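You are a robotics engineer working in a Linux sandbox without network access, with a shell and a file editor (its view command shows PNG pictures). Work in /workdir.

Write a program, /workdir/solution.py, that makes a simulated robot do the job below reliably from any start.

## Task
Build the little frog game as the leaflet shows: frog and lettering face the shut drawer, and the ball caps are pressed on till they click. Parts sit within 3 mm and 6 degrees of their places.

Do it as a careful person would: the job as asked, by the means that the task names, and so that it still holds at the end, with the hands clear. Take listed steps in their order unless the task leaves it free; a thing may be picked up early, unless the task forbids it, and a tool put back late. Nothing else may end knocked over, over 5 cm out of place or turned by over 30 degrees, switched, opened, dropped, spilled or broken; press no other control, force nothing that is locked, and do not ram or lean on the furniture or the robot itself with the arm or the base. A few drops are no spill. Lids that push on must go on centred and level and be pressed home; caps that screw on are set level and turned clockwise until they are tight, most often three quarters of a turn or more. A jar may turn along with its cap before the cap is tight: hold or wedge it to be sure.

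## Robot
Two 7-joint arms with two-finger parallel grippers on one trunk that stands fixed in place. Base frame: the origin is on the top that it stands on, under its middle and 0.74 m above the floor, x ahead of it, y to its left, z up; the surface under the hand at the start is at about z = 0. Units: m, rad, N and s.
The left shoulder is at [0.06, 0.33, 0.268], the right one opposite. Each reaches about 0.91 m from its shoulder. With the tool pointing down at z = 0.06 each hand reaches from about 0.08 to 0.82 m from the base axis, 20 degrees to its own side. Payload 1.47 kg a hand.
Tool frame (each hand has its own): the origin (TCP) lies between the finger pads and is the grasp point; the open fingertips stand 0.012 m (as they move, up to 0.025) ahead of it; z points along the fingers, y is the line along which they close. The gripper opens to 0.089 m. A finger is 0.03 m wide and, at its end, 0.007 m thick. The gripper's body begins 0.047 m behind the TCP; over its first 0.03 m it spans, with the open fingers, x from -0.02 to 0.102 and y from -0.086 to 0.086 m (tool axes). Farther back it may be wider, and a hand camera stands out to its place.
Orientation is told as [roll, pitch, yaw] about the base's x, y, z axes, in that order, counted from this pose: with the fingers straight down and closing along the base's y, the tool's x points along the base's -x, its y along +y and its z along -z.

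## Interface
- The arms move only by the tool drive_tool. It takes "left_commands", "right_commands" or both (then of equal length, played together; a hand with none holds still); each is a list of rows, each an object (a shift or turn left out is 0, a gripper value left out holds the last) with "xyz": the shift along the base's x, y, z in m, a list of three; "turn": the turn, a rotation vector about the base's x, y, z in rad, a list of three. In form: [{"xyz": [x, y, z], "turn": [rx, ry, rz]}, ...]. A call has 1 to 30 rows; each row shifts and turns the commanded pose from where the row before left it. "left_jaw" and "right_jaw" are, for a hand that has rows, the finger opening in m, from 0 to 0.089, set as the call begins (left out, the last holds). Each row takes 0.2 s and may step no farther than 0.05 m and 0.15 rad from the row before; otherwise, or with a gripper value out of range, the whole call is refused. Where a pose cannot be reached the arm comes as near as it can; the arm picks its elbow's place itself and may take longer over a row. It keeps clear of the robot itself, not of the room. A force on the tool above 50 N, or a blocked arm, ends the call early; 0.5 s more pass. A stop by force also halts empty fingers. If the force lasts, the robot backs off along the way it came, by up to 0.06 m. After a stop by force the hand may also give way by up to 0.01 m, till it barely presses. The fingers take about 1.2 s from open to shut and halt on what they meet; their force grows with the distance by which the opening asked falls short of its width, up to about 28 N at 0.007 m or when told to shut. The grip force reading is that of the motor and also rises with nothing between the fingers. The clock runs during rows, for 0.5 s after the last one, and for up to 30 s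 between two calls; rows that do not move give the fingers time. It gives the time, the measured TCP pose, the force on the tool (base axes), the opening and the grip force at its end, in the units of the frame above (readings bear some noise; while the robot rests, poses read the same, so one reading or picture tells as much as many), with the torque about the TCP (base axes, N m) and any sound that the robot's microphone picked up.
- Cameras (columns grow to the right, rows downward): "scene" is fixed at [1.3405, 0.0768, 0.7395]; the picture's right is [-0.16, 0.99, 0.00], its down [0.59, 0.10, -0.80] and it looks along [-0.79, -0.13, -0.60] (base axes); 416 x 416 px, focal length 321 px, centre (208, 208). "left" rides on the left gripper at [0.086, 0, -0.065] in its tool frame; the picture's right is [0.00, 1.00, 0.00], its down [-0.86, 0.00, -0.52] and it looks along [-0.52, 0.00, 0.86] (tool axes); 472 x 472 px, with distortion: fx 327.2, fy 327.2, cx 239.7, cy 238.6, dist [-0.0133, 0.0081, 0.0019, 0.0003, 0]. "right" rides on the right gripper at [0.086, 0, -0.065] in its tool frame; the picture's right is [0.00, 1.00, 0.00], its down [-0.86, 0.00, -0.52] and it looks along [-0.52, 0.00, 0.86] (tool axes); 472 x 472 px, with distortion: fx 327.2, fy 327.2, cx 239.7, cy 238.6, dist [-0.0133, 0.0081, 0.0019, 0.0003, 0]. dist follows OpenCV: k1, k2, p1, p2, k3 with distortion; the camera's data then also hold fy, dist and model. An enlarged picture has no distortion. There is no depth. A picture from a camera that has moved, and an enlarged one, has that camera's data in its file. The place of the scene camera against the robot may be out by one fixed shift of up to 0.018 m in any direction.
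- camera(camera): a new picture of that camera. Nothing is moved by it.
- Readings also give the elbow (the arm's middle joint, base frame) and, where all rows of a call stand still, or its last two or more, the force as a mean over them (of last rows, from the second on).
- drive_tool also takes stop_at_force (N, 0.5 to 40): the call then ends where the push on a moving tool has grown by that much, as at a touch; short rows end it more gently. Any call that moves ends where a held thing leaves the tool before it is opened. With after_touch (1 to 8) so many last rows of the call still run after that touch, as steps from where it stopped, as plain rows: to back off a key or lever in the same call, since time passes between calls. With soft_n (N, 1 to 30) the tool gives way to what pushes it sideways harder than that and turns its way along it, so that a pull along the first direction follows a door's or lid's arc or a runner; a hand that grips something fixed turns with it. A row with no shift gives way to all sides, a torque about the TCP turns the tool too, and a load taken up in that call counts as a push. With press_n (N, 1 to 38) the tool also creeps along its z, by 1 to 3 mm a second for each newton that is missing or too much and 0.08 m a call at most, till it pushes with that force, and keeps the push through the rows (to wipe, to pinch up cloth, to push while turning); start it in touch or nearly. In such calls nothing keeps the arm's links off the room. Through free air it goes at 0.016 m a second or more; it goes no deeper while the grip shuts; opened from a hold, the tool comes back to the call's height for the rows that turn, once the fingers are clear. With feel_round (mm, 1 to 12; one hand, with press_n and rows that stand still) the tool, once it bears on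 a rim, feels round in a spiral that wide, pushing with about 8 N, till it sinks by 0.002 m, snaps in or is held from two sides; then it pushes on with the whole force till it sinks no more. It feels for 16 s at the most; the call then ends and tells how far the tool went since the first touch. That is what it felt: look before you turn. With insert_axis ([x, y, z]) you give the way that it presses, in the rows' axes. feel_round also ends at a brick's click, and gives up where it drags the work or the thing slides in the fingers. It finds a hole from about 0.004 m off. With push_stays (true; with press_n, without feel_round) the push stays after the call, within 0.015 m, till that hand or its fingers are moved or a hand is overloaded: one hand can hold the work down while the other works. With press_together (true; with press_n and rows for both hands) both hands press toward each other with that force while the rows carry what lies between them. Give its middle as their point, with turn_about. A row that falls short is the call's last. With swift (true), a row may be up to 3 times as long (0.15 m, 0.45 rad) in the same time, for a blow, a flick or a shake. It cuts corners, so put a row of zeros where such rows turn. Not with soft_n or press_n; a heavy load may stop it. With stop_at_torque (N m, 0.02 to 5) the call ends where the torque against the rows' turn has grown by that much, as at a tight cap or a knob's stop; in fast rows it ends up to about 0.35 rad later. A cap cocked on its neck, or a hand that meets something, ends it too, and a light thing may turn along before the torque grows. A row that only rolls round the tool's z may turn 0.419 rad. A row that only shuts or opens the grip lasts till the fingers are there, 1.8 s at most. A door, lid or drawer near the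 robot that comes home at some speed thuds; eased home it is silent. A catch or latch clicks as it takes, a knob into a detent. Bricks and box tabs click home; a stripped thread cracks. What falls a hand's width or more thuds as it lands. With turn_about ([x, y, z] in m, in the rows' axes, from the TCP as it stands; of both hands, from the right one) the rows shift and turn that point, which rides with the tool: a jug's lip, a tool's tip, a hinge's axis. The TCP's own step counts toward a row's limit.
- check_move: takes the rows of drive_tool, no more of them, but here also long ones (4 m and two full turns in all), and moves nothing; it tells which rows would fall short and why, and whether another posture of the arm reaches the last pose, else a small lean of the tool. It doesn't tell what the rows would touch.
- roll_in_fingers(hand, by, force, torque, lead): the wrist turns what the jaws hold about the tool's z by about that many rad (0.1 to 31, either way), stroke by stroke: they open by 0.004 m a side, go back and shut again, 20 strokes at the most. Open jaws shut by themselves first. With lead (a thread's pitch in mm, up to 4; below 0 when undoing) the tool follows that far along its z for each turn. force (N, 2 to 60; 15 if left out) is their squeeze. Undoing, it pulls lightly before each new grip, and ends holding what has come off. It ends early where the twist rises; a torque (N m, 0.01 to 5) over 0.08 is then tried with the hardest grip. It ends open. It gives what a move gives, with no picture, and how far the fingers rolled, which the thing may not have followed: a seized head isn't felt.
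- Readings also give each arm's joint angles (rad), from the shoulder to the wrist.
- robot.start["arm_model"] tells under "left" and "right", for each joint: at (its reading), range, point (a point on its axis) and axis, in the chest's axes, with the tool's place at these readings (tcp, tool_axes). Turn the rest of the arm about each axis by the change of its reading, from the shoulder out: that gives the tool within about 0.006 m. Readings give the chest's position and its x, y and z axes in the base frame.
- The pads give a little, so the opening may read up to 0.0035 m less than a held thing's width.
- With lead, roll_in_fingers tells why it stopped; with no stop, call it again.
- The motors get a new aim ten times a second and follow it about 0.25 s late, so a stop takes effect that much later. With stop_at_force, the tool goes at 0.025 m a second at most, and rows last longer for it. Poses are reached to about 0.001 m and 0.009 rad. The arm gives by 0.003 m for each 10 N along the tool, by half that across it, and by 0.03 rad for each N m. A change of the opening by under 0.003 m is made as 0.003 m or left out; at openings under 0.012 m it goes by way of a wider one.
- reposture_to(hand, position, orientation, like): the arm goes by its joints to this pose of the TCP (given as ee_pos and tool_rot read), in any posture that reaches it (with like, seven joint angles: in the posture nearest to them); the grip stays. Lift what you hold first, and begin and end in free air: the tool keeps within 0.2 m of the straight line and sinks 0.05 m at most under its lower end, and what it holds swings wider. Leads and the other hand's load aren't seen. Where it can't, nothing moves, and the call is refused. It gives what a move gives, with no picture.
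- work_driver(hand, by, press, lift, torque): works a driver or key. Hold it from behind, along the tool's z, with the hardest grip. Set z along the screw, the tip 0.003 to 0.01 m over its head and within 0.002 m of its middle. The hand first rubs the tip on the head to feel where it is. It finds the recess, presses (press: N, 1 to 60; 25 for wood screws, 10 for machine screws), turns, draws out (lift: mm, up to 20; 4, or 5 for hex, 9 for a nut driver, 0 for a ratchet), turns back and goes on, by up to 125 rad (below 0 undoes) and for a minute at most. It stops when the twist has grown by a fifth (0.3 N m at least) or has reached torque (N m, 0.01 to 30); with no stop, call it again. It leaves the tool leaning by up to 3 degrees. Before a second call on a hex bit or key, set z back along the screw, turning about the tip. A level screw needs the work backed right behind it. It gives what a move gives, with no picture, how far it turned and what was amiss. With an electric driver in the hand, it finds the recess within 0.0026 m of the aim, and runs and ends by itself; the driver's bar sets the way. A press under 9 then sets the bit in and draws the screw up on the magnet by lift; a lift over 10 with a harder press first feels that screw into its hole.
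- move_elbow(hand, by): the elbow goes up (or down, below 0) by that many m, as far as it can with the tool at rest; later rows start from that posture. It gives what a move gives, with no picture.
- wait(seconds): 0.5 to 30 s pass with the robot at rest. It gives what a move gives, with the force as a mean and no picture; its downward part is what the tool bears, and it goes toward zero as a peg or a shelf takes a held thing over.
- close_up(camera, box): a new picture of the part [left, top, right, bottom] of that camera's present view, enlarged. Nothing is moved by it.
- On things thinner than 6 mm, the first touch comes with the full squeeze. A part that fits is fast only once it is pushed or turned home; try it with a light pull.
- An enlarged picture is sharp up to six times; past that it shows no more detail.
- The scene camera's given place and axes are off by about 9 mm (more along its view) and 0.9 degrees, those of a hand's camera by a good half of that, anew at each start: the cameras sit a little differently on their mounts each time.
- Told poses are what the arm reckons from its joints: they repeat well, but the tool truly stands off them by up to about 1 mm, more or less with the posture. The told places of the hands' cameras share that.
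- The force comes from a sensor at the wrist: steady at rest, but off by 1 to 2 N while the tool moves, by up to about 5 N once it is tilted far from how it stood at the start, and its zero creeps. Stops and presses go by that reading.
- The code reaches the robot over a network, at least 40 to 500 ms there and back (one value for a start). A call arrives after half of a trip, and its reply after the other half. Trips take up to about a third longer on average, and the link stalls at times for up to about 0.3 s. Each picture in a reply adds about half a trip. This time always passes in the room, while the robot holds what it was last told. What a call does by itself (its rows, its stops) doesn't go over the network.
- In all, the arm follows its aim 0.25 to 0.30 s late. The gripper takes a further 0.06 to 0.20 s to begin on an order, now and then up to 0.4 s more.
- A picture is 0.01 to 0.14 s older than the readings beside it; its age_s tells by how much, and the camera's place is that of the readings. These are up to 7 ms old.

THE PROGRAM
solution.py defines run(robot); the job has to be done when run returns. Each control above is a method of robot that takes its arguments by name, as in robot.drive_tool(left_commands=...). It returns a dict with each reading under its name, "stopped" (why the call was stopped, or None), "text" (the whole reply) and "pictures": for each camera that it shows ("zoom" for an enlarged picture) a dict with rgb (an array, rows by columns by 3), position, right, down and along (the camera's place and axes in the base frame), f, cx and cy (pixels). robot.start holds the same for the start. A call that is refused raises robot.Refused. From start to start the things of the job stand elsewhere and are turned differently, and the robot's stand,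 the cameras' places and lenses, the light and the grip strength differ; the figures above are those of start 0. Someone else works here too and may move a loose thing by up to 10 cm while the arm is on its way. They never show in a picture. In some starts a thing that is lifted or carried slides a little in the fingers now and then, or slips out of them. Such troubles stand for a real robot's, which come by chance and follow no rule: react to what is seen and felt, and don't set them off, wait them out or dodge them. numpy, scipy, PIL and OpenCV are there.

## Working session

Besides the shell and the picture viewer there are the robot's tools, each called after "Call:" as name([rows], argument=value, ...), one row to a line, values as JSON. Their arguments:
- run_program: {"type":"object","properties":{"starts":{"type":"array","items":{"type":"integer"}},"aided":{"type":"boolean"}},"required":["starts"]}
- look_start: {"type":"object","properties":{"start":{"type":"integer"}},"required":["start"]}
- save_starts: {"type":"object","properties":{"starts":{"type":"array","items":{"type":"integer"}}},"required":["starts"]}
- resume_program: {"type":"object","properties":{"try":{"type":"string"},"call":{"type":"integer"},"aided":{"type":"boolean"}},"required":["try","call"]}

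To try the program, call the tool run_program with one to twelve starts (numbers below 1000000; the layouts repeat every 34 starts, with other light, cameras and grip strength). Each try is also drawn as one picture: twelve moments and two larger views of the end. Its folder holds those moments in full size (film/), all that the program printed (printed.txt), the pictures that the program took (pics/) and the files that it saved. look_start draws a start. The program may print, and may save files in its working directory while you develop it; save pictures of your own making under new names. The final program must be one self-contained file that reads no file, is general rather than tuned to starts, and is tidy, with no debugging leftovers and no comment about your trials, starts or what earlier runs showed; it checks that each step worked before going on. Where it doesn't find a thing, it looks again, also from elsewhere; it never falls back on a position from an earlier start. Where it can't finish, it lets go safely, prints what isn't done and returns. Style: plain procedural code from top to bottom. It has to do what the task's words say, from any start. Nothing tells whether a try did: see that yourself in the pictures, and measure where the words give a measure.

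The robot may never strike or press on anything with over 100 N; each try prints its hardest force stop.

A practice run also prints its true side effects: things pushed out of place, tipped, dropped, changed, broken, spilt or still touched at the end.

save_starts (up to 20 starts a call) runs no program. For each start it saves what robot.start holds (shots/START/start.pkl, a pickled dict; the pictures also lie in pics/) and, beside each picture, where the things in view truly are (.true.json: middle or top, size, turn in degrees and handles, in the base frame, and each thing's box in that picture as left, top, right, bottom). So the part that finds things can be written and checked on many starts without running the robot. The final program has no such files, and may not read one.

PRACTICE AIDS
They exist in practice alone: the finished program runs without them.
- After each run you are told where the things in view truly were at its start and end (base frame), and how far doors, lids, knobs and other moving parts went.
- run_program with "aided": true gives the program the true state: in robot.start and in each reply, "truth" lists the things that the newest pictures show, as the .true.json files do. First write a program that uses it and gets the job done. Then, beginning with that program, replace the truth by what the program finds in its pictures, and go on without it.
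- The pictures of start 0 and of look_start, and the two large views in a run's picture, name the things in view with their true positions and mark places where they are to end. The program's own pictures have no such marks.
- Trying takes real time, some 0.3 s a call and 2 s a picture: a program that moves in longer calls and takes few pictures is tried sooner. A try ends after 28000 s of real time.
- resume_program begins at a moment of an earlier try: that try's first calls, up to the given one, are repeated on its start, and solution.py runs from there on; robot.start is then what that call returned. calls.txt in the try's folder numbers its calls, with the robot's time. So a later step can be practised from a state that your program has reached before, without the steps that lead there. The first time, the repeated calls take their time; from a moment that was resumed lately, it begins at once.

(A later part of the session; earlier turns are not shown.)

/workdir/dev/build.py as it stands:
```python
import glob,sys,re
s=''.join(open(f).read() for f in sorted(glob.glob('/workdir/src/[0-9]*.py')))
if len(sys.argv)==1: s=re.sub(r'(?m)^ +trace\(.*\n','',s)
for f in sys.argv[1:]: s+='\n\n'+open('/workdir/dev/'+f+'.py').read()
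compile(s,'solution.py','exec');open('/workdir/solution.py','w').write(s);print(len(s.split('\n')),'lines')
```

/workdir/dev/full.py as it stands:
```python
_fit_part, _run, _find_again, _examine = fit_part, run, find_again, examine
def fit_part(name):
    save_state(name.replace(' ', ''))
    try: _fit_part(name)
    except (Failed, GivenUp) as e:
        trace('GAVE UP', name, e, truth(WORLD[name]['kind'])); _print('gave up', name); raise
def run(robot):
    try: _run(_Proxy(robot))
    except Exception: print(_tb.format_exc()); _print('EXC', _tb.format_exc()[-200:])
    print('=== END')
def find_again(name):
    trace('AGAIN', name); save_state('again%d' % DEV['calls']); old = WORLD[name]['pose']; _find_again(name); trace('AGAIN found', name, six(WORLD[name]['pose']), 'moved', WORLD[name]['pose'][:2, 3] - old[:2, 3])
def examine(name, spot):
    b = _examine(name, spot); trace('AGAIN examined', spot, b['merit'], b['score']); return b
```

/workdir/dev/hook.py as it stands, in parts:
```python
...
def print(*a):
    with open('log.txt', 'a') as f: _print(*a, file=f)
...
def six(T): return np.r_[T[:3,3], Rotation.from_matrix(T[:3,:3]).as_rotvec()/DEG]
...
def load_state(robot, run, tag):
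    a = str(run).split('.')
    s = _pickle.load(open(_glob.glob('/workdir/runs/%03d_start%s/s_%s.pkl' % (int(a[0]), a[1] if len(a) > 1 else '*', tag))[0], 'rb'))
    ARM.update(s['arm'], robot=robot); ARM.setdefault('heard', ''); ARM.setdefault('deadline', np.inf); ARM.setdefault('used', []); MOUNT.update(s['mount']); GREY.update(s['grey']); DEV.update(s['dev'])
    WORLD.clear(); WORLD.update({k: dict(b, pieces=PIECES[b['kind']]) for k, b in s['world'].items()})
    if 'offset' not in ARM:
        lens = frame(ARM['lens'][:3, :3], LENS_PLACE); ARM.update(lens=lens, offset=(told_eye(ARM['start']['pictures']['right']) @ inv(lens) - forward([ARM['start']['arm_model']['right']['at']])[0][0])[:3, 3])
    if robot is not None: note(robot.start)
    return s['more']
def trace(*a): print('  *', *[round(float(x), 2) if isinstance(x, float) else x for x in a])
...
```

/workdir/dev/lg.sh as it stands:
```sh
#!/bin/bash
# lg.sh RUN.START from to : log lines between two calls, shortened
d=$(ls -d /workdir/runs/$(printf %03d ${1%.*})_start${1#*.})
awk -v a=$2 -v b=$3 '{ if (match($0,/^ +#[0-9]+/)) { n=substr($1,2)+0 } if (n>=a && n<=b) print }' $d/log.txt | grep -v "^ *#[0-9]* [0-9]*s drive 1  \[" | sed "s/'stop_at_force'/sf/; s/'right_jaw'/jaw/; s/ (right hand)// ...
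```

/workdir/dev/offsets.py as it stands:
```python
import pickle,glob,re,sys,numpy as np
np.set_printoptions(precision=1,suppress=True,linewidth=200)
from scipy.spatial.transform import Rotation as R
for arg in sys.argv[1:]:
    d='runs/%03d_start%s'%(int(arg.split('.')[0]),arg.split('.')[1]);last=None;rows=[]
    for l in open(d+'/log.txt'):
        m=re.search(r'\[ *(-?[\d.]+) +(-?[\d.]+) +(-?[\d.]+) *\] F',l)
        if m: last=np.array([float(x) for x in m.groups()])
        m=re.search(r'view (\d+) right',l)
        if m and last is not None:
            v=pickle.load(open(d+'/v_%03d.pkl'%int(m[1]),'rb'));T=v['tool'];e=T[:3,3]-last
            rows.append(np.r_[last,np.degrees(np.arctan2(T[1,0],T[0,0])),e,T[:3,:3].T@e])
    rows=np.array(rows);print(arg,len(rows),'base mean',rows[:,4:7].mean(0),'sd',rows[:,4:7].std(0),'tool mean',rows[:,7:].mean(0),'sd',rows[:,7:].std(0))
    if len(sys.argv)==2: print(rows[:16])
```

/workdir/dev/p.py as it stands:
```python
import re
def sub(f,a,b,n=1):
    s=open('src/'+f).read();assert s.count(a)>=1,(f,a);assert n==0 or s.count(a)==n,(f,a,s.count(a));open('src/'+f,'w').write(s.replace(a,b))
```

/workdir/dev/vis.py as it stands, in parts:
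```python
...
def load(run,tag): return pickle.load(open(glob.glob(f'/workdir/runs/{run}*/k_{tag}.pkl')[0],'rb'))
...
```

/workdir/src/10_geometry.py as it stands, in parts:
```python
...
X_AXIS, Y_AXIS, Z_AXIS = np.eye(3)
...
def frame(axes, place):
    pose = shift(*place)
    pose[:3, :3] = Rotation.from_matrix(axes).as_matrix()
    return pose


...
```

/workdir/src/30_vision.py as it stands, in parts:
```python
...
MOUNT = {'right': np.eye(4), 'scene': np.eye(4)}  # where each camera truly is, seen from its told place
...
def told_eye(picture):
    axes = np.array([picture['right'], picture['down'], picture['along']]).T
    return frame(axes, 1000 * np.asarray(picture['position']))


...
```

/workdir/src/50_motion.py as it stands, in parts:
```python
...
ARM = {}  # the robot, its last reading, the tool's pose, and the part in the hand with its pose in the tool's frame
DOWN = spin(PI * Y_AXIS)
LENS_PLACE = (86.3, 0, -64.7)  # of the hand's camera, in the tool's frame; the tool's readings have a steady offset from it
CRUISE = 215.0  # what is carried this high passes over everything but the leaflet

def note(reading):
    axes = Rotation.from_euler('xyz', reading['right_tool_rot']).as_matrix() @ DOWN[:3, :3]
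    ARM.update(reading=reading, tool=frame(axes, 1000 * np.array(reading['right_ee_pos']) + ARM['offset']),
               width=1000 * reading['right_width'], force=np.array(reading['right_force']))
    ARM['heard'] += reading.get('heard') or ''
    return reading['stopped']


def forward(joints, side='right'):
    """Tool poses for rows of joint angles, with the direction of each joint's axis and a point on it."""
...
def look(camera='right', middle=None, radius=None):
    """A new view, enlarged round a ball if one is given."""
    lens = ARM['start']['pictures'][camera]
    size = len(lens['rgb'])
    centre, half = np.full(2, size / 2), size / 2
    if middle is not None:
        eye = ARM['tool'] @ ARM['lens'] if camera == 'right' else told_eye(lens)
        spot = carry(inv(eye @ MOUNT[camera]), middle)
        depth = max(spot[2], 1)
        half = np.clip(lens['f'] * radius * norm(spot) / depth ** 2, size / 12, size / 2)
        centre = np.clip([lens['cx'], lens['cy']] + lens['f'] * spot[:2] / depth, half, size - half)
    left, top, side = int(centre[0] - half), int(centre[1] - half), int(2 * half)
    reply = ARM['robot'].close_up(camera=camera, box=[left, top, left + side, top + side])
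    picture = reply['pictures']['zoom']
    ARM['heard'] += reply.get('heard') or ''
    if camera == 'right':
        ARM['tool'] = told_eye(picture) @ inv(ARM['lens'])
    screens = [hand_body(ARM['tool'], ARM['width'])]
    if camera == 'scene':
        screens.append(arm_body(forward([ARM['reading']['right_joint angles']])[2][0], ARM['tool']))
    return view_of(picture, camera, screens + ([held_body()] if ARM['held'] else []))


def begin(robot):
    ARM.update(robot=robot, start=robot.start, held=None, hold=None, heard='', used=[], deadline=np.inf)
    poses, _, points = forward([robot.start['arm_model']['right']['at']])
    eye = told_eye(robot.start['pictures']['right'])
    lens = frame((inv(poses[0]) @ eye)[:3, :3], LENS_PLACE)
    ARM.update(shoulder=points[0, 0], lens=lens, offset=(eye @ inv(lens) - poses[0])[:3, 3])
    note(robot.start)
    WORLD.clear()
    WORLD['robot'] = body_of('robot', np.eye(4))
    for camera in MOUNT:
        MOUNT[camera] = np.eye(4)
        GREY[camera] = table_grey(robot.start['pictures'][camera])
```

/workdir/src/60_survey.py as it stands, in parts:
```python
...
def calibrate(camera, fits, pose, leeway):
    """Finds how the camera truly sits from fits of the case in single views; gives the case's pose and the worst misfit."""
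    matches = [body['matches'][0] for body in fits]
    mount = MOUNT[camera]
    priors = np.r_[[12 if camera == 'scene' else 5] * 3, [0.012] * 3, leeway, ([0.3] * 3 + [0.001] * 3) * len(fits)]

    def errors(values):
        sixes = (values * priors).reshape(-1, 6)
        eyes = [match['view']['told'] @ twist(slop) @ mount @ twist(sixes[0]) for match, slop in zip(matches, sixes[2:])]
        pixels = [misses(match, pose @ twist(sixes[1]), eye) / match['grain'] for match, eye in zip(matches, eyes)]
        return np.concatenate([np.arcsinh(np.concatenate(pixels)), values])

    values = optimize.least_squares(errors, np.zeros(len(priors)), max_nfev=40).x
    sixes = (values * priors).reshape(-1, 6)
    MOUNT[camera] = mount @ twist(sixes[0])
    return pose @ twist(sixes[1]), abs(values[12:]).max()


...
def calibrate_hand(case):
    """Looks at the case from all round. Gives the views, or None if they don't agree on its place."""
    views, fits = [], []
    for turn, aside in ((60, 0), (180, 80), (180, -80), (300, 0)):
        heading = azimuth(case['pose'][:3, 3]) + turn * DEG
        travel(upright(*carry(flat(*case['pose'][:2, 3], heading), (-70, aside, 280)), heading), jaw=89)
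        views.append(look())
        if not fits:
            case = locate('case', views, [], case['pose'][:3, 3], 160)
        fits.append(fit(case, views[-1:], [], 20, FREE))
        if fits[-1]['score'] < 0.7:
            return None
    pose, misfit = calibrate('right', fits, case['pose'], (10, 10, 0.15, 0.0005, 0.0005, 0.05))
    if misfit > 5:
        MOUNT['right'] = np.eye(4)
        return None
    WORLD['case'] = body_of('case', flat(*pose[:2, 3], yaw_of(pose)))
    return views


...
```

```bash
cd /workdir; python - <<'E'
import pickle,numpy as np,glob
np.set_printoptions(precision=1,suppress=True,linewidth=200)
from scipy.spatial.transform import Rotation as R
rows=[]
for f in sorted(glob.glob('/workdir/runs/0[234]*/s_drawer.pkl')):
    m=pickle.load(open(f,'rb'))['mount']
    rows.append(np.concatenate([np.r_[m[c][:3,3],1000*R.from_matrix(m[c][:3,:3]).as_rotvec()] for c in ('right','scene')]))
rows=np.array(rows);print(len(rows));print('mean',rows.mean(0));print('sd  ',rows.std(0));print('min ',rows.min(0));print('max ',rows.max(0))
E
cat src/30_vision.py
```

```text
60
mean [-0.2  0.4  0.2 -0.4  0.5  0.6 -0.9  4.5  6.  -1.8  2.1 -0.7]
sd   [ 2.9  3.   7.   5.4  5.8  5.9  8.8  7.3  9.8  7.4  9.4 10.4]
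min  [ -6.3  -9.1 -18.5 -14.  -11.6 -12.4 -16.8  -9.1 -17.2 -15.3 -19.4 -18.5]
max  [ 5.6  6.5 15.9  9.4 13.7 12.5 15.3 18.4 24.3 15.5 20.6 24.5]


# ---------------------------------------------------------------- seeing

MOUNT = {'right': np.eye(4), 'scene': np.eye(4)}  # where each camera truly is, seen from its told place
GREY = {}  # how a plain grey looks in each camera


def told_eye(picture):
    axes = np.array([picture['right'], picture['down'], picture['along']]).T
    return frame(axes, 1000 * np.asarray(picture['position']))


def table_grey(picture):
    """The commonest colour of the table's top ahead of the robot, as logarithms."""
    seen = carry(inv(told_eye(picture)), level_grid((450, -200, 0), 300, 8).reshape(-1, 3))
    pixels = ([picture['cx'], picture['cy']] + picture['f'] * seen[:, :2] / seen[:, 2:]).astype(int)
    pixels = pixels[(seen[:, 2] > 0) & (pixels.min(1) >= 0) & (pixels.max(1) < len(picture['rgb']))]
    logs = np.log(picture['rgb'][pixels[:, 1], pixels[:, 0]] + 4.0)
    tint = logs - logs.mean(1, keepdims=True)
    near = np.ones(len(logs), bool)
    for _ in range(5):
        distance = norm(tint - np.median(tint[near], 0), axis=1)
        near = distance < max(0.1, np.quantile(distance, 0.2))
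    return np.median(tint[near], 0) + np.median(logs[near])


def colour_masks(logs):
    """For each colour of the models, how much each pixel looks like it, from 0 to 1."""
    warm, lemon, light = logs[..., 0] - logs[..., 1], logs[..., 1] - logs[..., 2], logs.max(2)
    masks = dict(red=ramp(warm - 0.6 * np.maximum(lemon, 0), 0.27, 0.5),
                 yellow=ramp(lemon - abs(warm - 0.2), 0.42, 0.66),
                 frog=ramp(np.minimum(-1.4 * warm, lemon), 0.26, 0.44),
                 blue=ramp(-lemon, 0.25, 0.45))
    plain = 1 - np.max(list(masks.values()), 0)
    masks['wood'] = plain * ramp(np.minimum(warm, lemon), 0.07, 0.19)
    masks['green'] = plain * ramp(np.minimum(-warm, lemon + 0.15), 0.08, 0.2)
    plain = plain - masks['wood'] - masks['green']
    masks['hole'] = ramp(-light, -0.55, 0.55)
    masks['cream'] = plain * ramp(light, -0.3, 0.5)
    masks['grey'] = (1 - masks['green']) * np.minimum(1, plain + masks['wood'] * 0.5)
    masks['black'] = masks['grey'] * ramp(-light, 0.15, 0.75)
    return {colour: mask.astype(np.float32) for colour, mask in masks.items()}


def view_of(picture, camera, screens):
    """A picture made ready for matching; the screens are the hand, the arm and the load as they stood."""
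    rgb = cv2.GaussianBlur(picture['rgb'].astype(np.float32), (0, 0), 0.8)
    return dict(camera=camera, told=told_eye(picture), f=picture['f'], screens=screens, rgb=rgb, size=len(rgb),
                centre=np.array([picture['cx'], picture['cy']]) - 0.5,
                masks=colour_masks(np.log(rgb + 4) - GREY[camera]))


def eye_of(view):
    return view['told'] @ MOUNT[view['camera']]


def project(view, points, eye=None):
    seen = carry(inv(eye_of(view) if eye is None else eye), points)
    return view['centre'] + view['f'] * seen[..., :2] / np.maximum(seen[..., 2:], 1)


def rays(view, pixels):
    eye = eye_of(view)
    return eye[:3, 3], unit(np.c_[(pixels - view['centre']) / view['f'], np.ones(len(pixels))] @ eye[:3, :3].T)


def on_level(origin, directions, height):
    return origin + directions * ((height - origin[2]) / np.minimum(directions[:, 2], -1e-3))[:, None]


def first_hits(origin, directions, bodies):
    """For each ray, how far it goes and the number of the piece that it meets (-1 for none)."""
    reach, which = np.full(len(directions), np.inf), np.full(len(directions), -1)
    number = 0
    for body in bodies:
        start, ways = carry(inv(body['pose']), origin), directions @ body['pose'][:3, :3]
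        for piece in body['pieces']:
            offset = piece['middle'] - start
            near = np.flatnonzero(offset @ offset - np.maximum(ways @ offset, 0) ** 2 < piece['radius'] ** 2)
            if len(near):
                slopes = ways[near] @ piece['planes'][:, :3].T + 1e-12
                steps = -(piece['planes'][:, :3] @ start + piece['planes'][:, 3]) / slopes
                enter = np.where(slopes < 0, steps, -np.inf).max(1)
                hit = (enter > 0) & (enter < np.where(slopes > 0, steps, np.inf).min(1)) & (enter < reach[near])
                reach[near[hit]], which[near[hit]] = enter[hit], number
            number += 1
    return reach, which


def colours_of(bodies):
    return np.array([piece['colour'] for body in bodies for piece in body['pieces']] + [''])


def rim_of(view, body, piece, spacing):
    """Points on the outline of one piece as the camera sees it, with their outward normals in the picture."""
    pixels = project(view, carry(body['pose'], piece['corners']))
    ring = cv2.convexHull(pixels.astype(np.float32), returnPoints=False)[:, 0]
    ring = np.r_[ring, ring[0]]
    sides = np.diff(pixels[ring], axis=0)
    lengths = norm(sides, axis=1)
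    marks = np.r_[0, np.cumsum(np.maximum(lengths / spacing, np.clip(lengths / 3 - 1, 1e-9, 3)).clip(0, 100))]
    places = np.linspace(0, marks[-1], max(8, int(marks[-1])), endpoint=False) + marks[-1] / 997
    side = np.minimum(np.searchsorted(marks, places) - 1, len(sides) - 1)
    share = ((places - marks[side]) / np.diff(marks)[side])[:, None]
    points = piece['corners'][ring[side]] * (1 - share) + piece['corners'][ring[side + 1]] * share
    return points, unit(sides[side, ::-1] * [1, -1])


def outline(view, body, others):
    """The points of a body that the view should show as a change of colour."""
    span = np.ptp(project(view, corners_of(body)), axis=0).max()
    spacing = np.clip(span / 45, 1.5, 9)
    eye = eye_of(view)
    parts = [(number, *rim_of(view, body, piece, spacing)) for number, piece in enumerate(body['pieces'])
             if piece['colour'] in view['masks'] and carry(inv(eye) @ body['pose'], piece['corners'])[:, 2].min() > 5]
    if not parts:
        return np.zeros((0, 3)), np.zeros((0, 2)), np.zeros(0, str)
    numbers = np.concatenate([np.full(len(points), number) for number, points, _ in parts])
    points, normals = (np.vstack([part[k] for part in parts]) for k in (1, 2))
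    places = carry(body['pose'], points)
    pixels = project(view, places)
    bodies = [body] + view['screens'] + others
    colours = colours_of(bodies)
    inner = first_hits(*rays(view, pixels - 1.5 * normals), bodies)[1]
    reach, outer = first_hits(*rays(view, pixels + 2.5 * normals), bodies)
    own, beside = colours[numbers], colours[outer]
    good = (inner == numbers) & (beside != own) & (pixels.min(1) > 4) & (pixels.max(1) < view['size'] - 5)
    good &= (reach > norm(places - eye[:3, 3], axis=1) - 12) | ((outer < len(body['pieces'])) & (outer >= 0))
    good &= ~((own == 'black') & np.isin(beside, ('hand', 'hole', 'green')))
    wall = ((project(view, places - 12 * Z_AXIS) - pixels) * normals).sum(1)
    good &= (own != 'hole') | (wall > 0) | (wall < -14)
    return points[good], normals[good], own[good]


def sample(image, pixels):
    pixels = pixels.astype(np.float32)
    return cv2.remap(image, pixels[..., 0], pixels[..., 1], cv2.INTER_LINEAR, borderMode=cv2.BORDER_REPLICATE)


def match_edges(view, body, others, reach):
    """Looks across the outline, up to reach mm to each side, for the edges that belong to it."""
    points, normals, colours = outline(view, body, others)
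    if len(points) == 0:
        return None
    places = carry(body['pose'], points)
    pixels = project(view, places)
    grain = carry(inv(eye_of(view)), places)[:, 2] / view['f']
    half = int(np.clip(reach / np.median(grain), 2, 150)) + 3
    steps = np.arange(-half, half + 1.0)
    line = pixels[:, None] + steps[:, None] * normals[:, None]
    rgb, mask = sample(view['rgb'], line), np.zeros(line.shape[:2])
    for colour in set(colours):
        mask[colours == colour] = sample(view['masks'][colour], line[colours == colour])
    slope = norm(rgb[:, 2:] - rgb[:, :-2], axis=2)[:, 1:-1]
    fall = np.maximum(mask[:, :-4] - mask[:, 4:], 0)
    merit = np.sqrt(slope) * fall * (1 - 0.5 * abs(steps[2:-2]) / half)
    rows, best = np.arange(len(points)), merit[:, 1:-1].argmax(1) + 1
    found = fall[rows, best] > 0.15
    best = np.clip(best + np.array([slope[rows, best + k] for k in (-1, 0, 1)]).argmax(0) - 1, 1, slope.shape[1] - 2)
    before, peak, after = (slope[rows, best + k] for k in (-1, 0, 1))
    offset = steps[2:-2][best] + np.clip(0.5 * (before - after) / np.minimum(before - 2 * peak + after, -1e-6), -1, 1)
    return dict(view=view, points=points[found], normals=normals[found], grain=grain[found], total=len(points),
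                pixels=(pixels + offset[:, None] * normals)[found])


def misses(match, pose, eye=None):
    """How far, in mm, each found edge lies outside the outline of a body at this pose."""
    pixels = project(match['view'], carry(pose, match['points']), eye)
    return ((match['pixels'] - pixels) * match['normals']).sum(1) * match['grain']


def robust_step(errors, slopes, scales, priors, values):
    """Least squares that plays down outliers, with every unknown drawn toward zero by its prior."""
    for widen in (4, 2, 1, 1, 1):
        weights = 1 / (1 + ((errors + slopes @ values) / (scales * widen)) ** 2) ** 2 / scales ** 2
        values = np.linalg.solve(slopes.T @ (slopes * weights[:, None]) + np.diag(1 / np.square(priors)),
                                 -slopes.T @ (errors * weights))
    return values


def fit(body, views, others, reach, leeway, axes=None, slack=0.0):
    """Moves a body onto its edges in the views.

    leeway tells how freely it may shift along and turn about each of the axes (those of the base if none
    are given), and slack how far each view as a whole may be off. The result carries the share of the
    outline that was found in place, as its score.
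    """
    body = dict(body, score=0.0, matches=[])
    pivot = frame(np.eye(3) if axes is None else axes[:3, :3], extent(body)[0])
    start, six = inv(pivot) @ body['pose'], np.zeros(6)
    nudges = np.array([0.1] * 3 + [0.001] * 3)
    for band in np.geomspace(reach, 0.8, 3 + int(np.log2(reach))):
        matches = [match_edges(view, body, others, band) for view in views]
        matches = [match for match in matches if match and len(match['points']) > 5]
        if not matches:
            return dict(body, matches=[])
        errors, slopes, scales = [], [], []
        for k, match in enumerate(matches):
            error = misses(match, body['pose'])
            slope = np.zeros((len(error), 6 + 3 * len(matches)))
            for i, nudge in enumerate(np.diag(nudges)):
                slope[:, i] = (misses(match, pivot @ twist(six + nudge) @ start) - error) / nudges[i]
            slope[:, 6 + 3 * k:9 + 3 * k] = np.c_[match['normals'], match['grain']]
            errors.append(error - slope[:, :6] @ six)
            slopes.append(slope)
            scales.append(np.maximum(match['grain'] * 1.2, band / 3))
        priors = np.r_[leeway, [slack + 1e-3, slack + 1e-3, 0.5] * len(matches)]
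        errors, slopes, scales = np.concatenate(errors), np.vstack(slopes), np.concatenate(scales)
        now = np.r_[six, np.zeros(3 * len(matches))]
        values = robust_step(errors, slopes, scales, priors, now)
        six = values[:6]
        body['pose'] = pivot @ twist(six) @ start
    close = abs(errors + slopes @ values) < np.maximum(2 * scales, 0.6)
    return dict(body, matches=matches, score=close.sum() / (sum(match['total'] for match in matches) + 5))


def best_fit(body, views, others, trials, axes=None, slack=0.0):
    """Fits with each (reach, leeway) in turn; a later, freer fit counts only where it is clearly better."""
    fits = [fit(body, views, others, reach, leeway, axes, slack) for reach, leeway in trials]
    return fits[np.argmax([found['score'] - 0.075 * rank for rank, found in enumerate(fits)])]
```

```bash
cd /workdir; python - <<'E'
exec(open('dev/p.py').read())
sub('50_motion.py',"""LENS_PLACE = (86.3, 0, -64.7)  # of the hand's camera, in the tool's frame; the tool's readings have a steady offset from it
""","")
sub('50_motion.py',"""        ARM['tool'] = told_eye(picture) @ inv(ARM['lens'])
""","""        ARM['tool'] = told_eye(picture) @ inv(ARM['lens'])
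        ARM['sightings'].append((ARM['tool'][:3, :3], 1000 * np.subtract(picture['position'], ARM['reading']['right_ee_pos'])))
""")
sub('50_motion.py',"""def begin(robot):
    ARM.update(robot=robot, start=robot.start, held=None, hold=None, heard='', used=[], deadline=np.inf)
    poses, _, points = forward([robot.start['arm_model']['right']['at']])
    eye = told_eye(robot.start['pictures']['right'])
    lens = frame((inv(poses[0]) @ eye)[:3, :3], LENS_PLACE)
    ARM.update(shoulder=points[0, 0], lens=lens, offset=(eye @ inv(lens) - poses[0])[:3, 3])
    note(robot.start)
""","""def place_lens():
    \"\"\"From the pictures so far: where the hand's camera is told to sit on the tool, and the steady level offset of the readings.\"\"\"
    axes, gaps = zip(*ARM['sightings'])
    slopes = np.vstack([np.c_[turn, X_AXIS, Y_AXIS] for turn in axes])
    values = np.linalg.lstsq(slopes, np.concatenate(gaps), rcond=None)[0]
    ARM.update(lens=frame(ARM['lens'][:3, :3], values[:3]), offset=np.r_[values[3:], 0])
    note(ARM['reading'])


def begin(robot):
    ARM.update(robot=robot, start=robot.start, held=None, hold=None, heard='', used=[], sightings=[], deadline=np.inf)
    poses, _, points = forward([robot.start['arm_model']['right']['at']])
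    ARM.update(shoulder=points[0, 0], lens=inv(poses[0]) @ told_eye(robot.start['pictures']['right']), offset=np.zeros(3))
    note(robot.start)
""")
sub('60_survey.py',"""        views.append(look())
        if count >= 4 and count % 2 == 0:
""","""        views.append(look())
        place_lens()
        if count >= 4 and count % 2 == 0:
""")
sub('60_survey.py',"""np.r_[[12 if camera == 'scene' else 5] * 3, [0.012] * 3,""","""np.r_[(12, 12, 12) if camera == 'scene' else (4, 4, 8), [0.012] * 3,""")
s=open('dev/hook.py').read()
i=s.index("    if 'offset' not in ARM:");j=s.index("    if robot is not None: note")
s=s[:i]+"    ARM.setdefault('sightings', [])\n"+s[j:]
open('dev/hook.py','w').write(s)
s=open('dev/full.py').read()
s+='''_survey = survey
def survey():
    _survey(); trace('LENS', ARM['lens'][:3, 3], ARM['offset'], six(MOUNT['right']))
'''
open('dev/full.py','w').write(s)
E
cat > dev/tries.py <<'E'
import sys,glob,re,collections
out=collections.defaultdict(list)
for run in sys.argv[1:]:
  for d in sorted(glob.glob('/workdir/runs/%03d_start*'%int(run))):
    cur=None
    for l in open(d+'/log.txt'):
        m=re.match(r'=== STATE (\w+?)(\d?) call',l)
        if m and not m[1].startswith('again'):
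            cur=[];out[m[1]].append((d.split('start')[1],cur))
        m=re.match(r'  \* (follow|eased) \[(.*)\]',l)
        if m and cur is not None:
            v=[float(x) for x in m[2].split()];x=str(round(max(abs(v[2]),abs(v[1]))))
            if m[1]=='eased': cur[-1]+='>'+x
            else: cur.append(x)
for k,v in out.items():
    print(k,len(v),'first-try',sum(len(c)==1 for _,c in v))
    for d,c in v:
        if len(c)>(1 if k in('back','side') else 2) or '>' in ''.join(c): print('    ',d,*c)
E
python dev/tries.py 45; dev/lg.sh 45.428 280 312 'view\|move_' | cut -c1-160
```

```text
drawer 12 first-try 4
     424 1 2 0 0 1
     426 1 0 0
     427 0 0 1
     428 1 1 2
frog 11 first-try 11
bridge 22 first-try 20
post 22 first-try 21
wheel 11 first-try 11
back 11 first-try 11
     426 106>1
     430 104>0
     431 106>1
side 22 first-try 20
     424 107>1
     426 31>31 32>30>30 1
     428 6>5
     430 32>32 0
cap 22 first-try 15
 #280 772s drive 30 [381.7 -1.5 251. ] F [0.4 1.1 -0.3] w 24.4 j [0.5 2.4] 
 #281 774s drive 1 {sf: 10} [381.8 -1.8 218. ] F [0.4 1.4 0. ] w 24.4 j [0.5 2.5] 
 * refit case right 0.66 159 [-0.1 -1.1 0.2 0. -0. -0.1]
 * refit case scene 0.85 42 [-0.8 0.2 0. 0. -0. 0. ]
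 * hold 2 0.81 [1.3 0.3 -0.3 0. -0.5 -0. ]
 #284 778s drive 11 {sf: 5} [382.2 -2.3 197.5] F [-0.5 0.4 3.9] w 24.4 j [0.5 2.5] 
 * follow [-0.5 0.1 0.4 0.1 0.1 0.1]
 #285 781s drive 8 {'press_n': 12, 'insert_axis': [0, 0, -1]} [381.9 -2.2 196.1] F [-2.7 -1.8 13.1] w 24.4 j [0.5 2.5] HEARD snap
 * pressed -0.88 snap
 #286 783s drive 2 {jaw: 0.033} [381.9 -2.2 196. ] F [0.6 1.3 0. ] w 33.5 j [0.5 2.5] 
 #288 787s drive 4 {sf: 15} [333.9 20.3 204.6] F [0.7 1.2 0. ] w 33.5 j [0.5 2.5] 
 * refit case right 0.8 198 [-0. -0.6 0.2 -0. -0. -0. ]
 * seat cap 1 1 0.93 127 [-0.5 0.1 0. -0. -0. -0. ]
=== STATE cap2 call 289
 * grasp cap 2 2.65 [20.2 0. 22.7 -0. -120. -0. ] 39 None
 #290 796s drive 30 {jaw: 0.039} [279. -40.6 244.8] F [0.2 1.2 0. ] w 38.5 j [0.2 -1.1] 
 #291 797s drive 5 {jaw: 0.039} [268.6 -50.5 243.8] F [0.2 1. -0.1] w 38.5 j [0. -1.7] 
 #292 804s drive 4 {sf: 10, jaw: 0.039} [269.5 -50.4 93.3] F [0.5 0.9 0. ] w 38.5 j [0.1 -1.2] 
 * confirm cap 2 0.94 0.94 [-0.1 -3.7 -15.2 0.6 0. -0. ]
 * grasp cap 2 2.66 [20.2 0. 22.7 -0. -120. -0. ] 39 None
 #294 807s drive 1 {jaw: 0.039} [284.7 -53.9 93.2] F [0.4 1. 0.1] w 38.5 j [0.1 -1.2] 
 * confirm cap 2 0.95 0.94 [-0.1 0.2 0.2 0. 0. 0. ]
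 #296 811s drive 3 {sf: 5} [319.7 -53.5 32.3] F [0.6 1.2 0. ] w 38.5 j [0.1 -0.9] 
 #297 813s drive 2 {jaw: 0.0} [320. -53.4 32.3] F [0.2 0.9 0.3] w 23.9 j [0.1 -0.9] 
 #299 816s drive 1 {sf: 15} [319.2 -53.5 57.5] F [0.6 0.9 -0.4] w 23.9 j [0.1 -1.1] 
 * TROUBLE the cap 2 has no way in as it is held
 #300 817s drive 2 {jaw: 0.0} [319.3 -53.5 57.2] F [0.2 1. -0.2] w 23.9 j [0.1 -1. ] 
 #302 826s drive 30 [424.1 -48.7 258.1] F [0.4 0.8 -0.1] w 23.9 j [0.1 -0.1] 
 #303 832s drive 28 [535.1 -66. 204.6] F [-0.4 0.7 -0.1] w 23.9 j [-0.1 1.5] 
 #304 833s drive 1 {sf: 10} [535.1 -65.8 209.8] F [-0.3 1. -0.1] w 23.9 j [-0.1 1.5] 
 * hold 2 0.66 [0.8 0.2 -0.5 0. -0. -0. ]
 * hold wide 0.78 [-0.5 0.2 1.3 -0. -1.3 -0. ]
 #307 842s drive 9 [528.4 -333.6 100.6] F [-0.4 0.6 0.2] w 23.9 j [-0.3 0.9] 
 #308 844s drive 1 {sf: 10} [529.7 -334.7 61.9] F [-0.1 0.7 0.3] w 23.9 j [-0.3 0.8] 
 * hold 1 0.86 [-0.2 0.2 0.5 -0. 1.5 -0. ]
 #310 849s drive 16 {sf: 3} [529. -335.1 32.2] F [-0.4 0.7 0.3] w 23.9 j [-0.3 0.7] stopped in row 16: FORCE
 * follow [-0.7 0.1 0.7 0. 0.1 0. ]
 #311 850s drive 2 {jaw: 0.039} [529. -335.1 32.2] F [-0.1 0.6 0.2] w 38.5 j [-0.3 0.7] 
```

```bash
cd /workdir; python dev/build.py hook full; cp -r src backup/src_v3b
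```

```text
2369 lines
```

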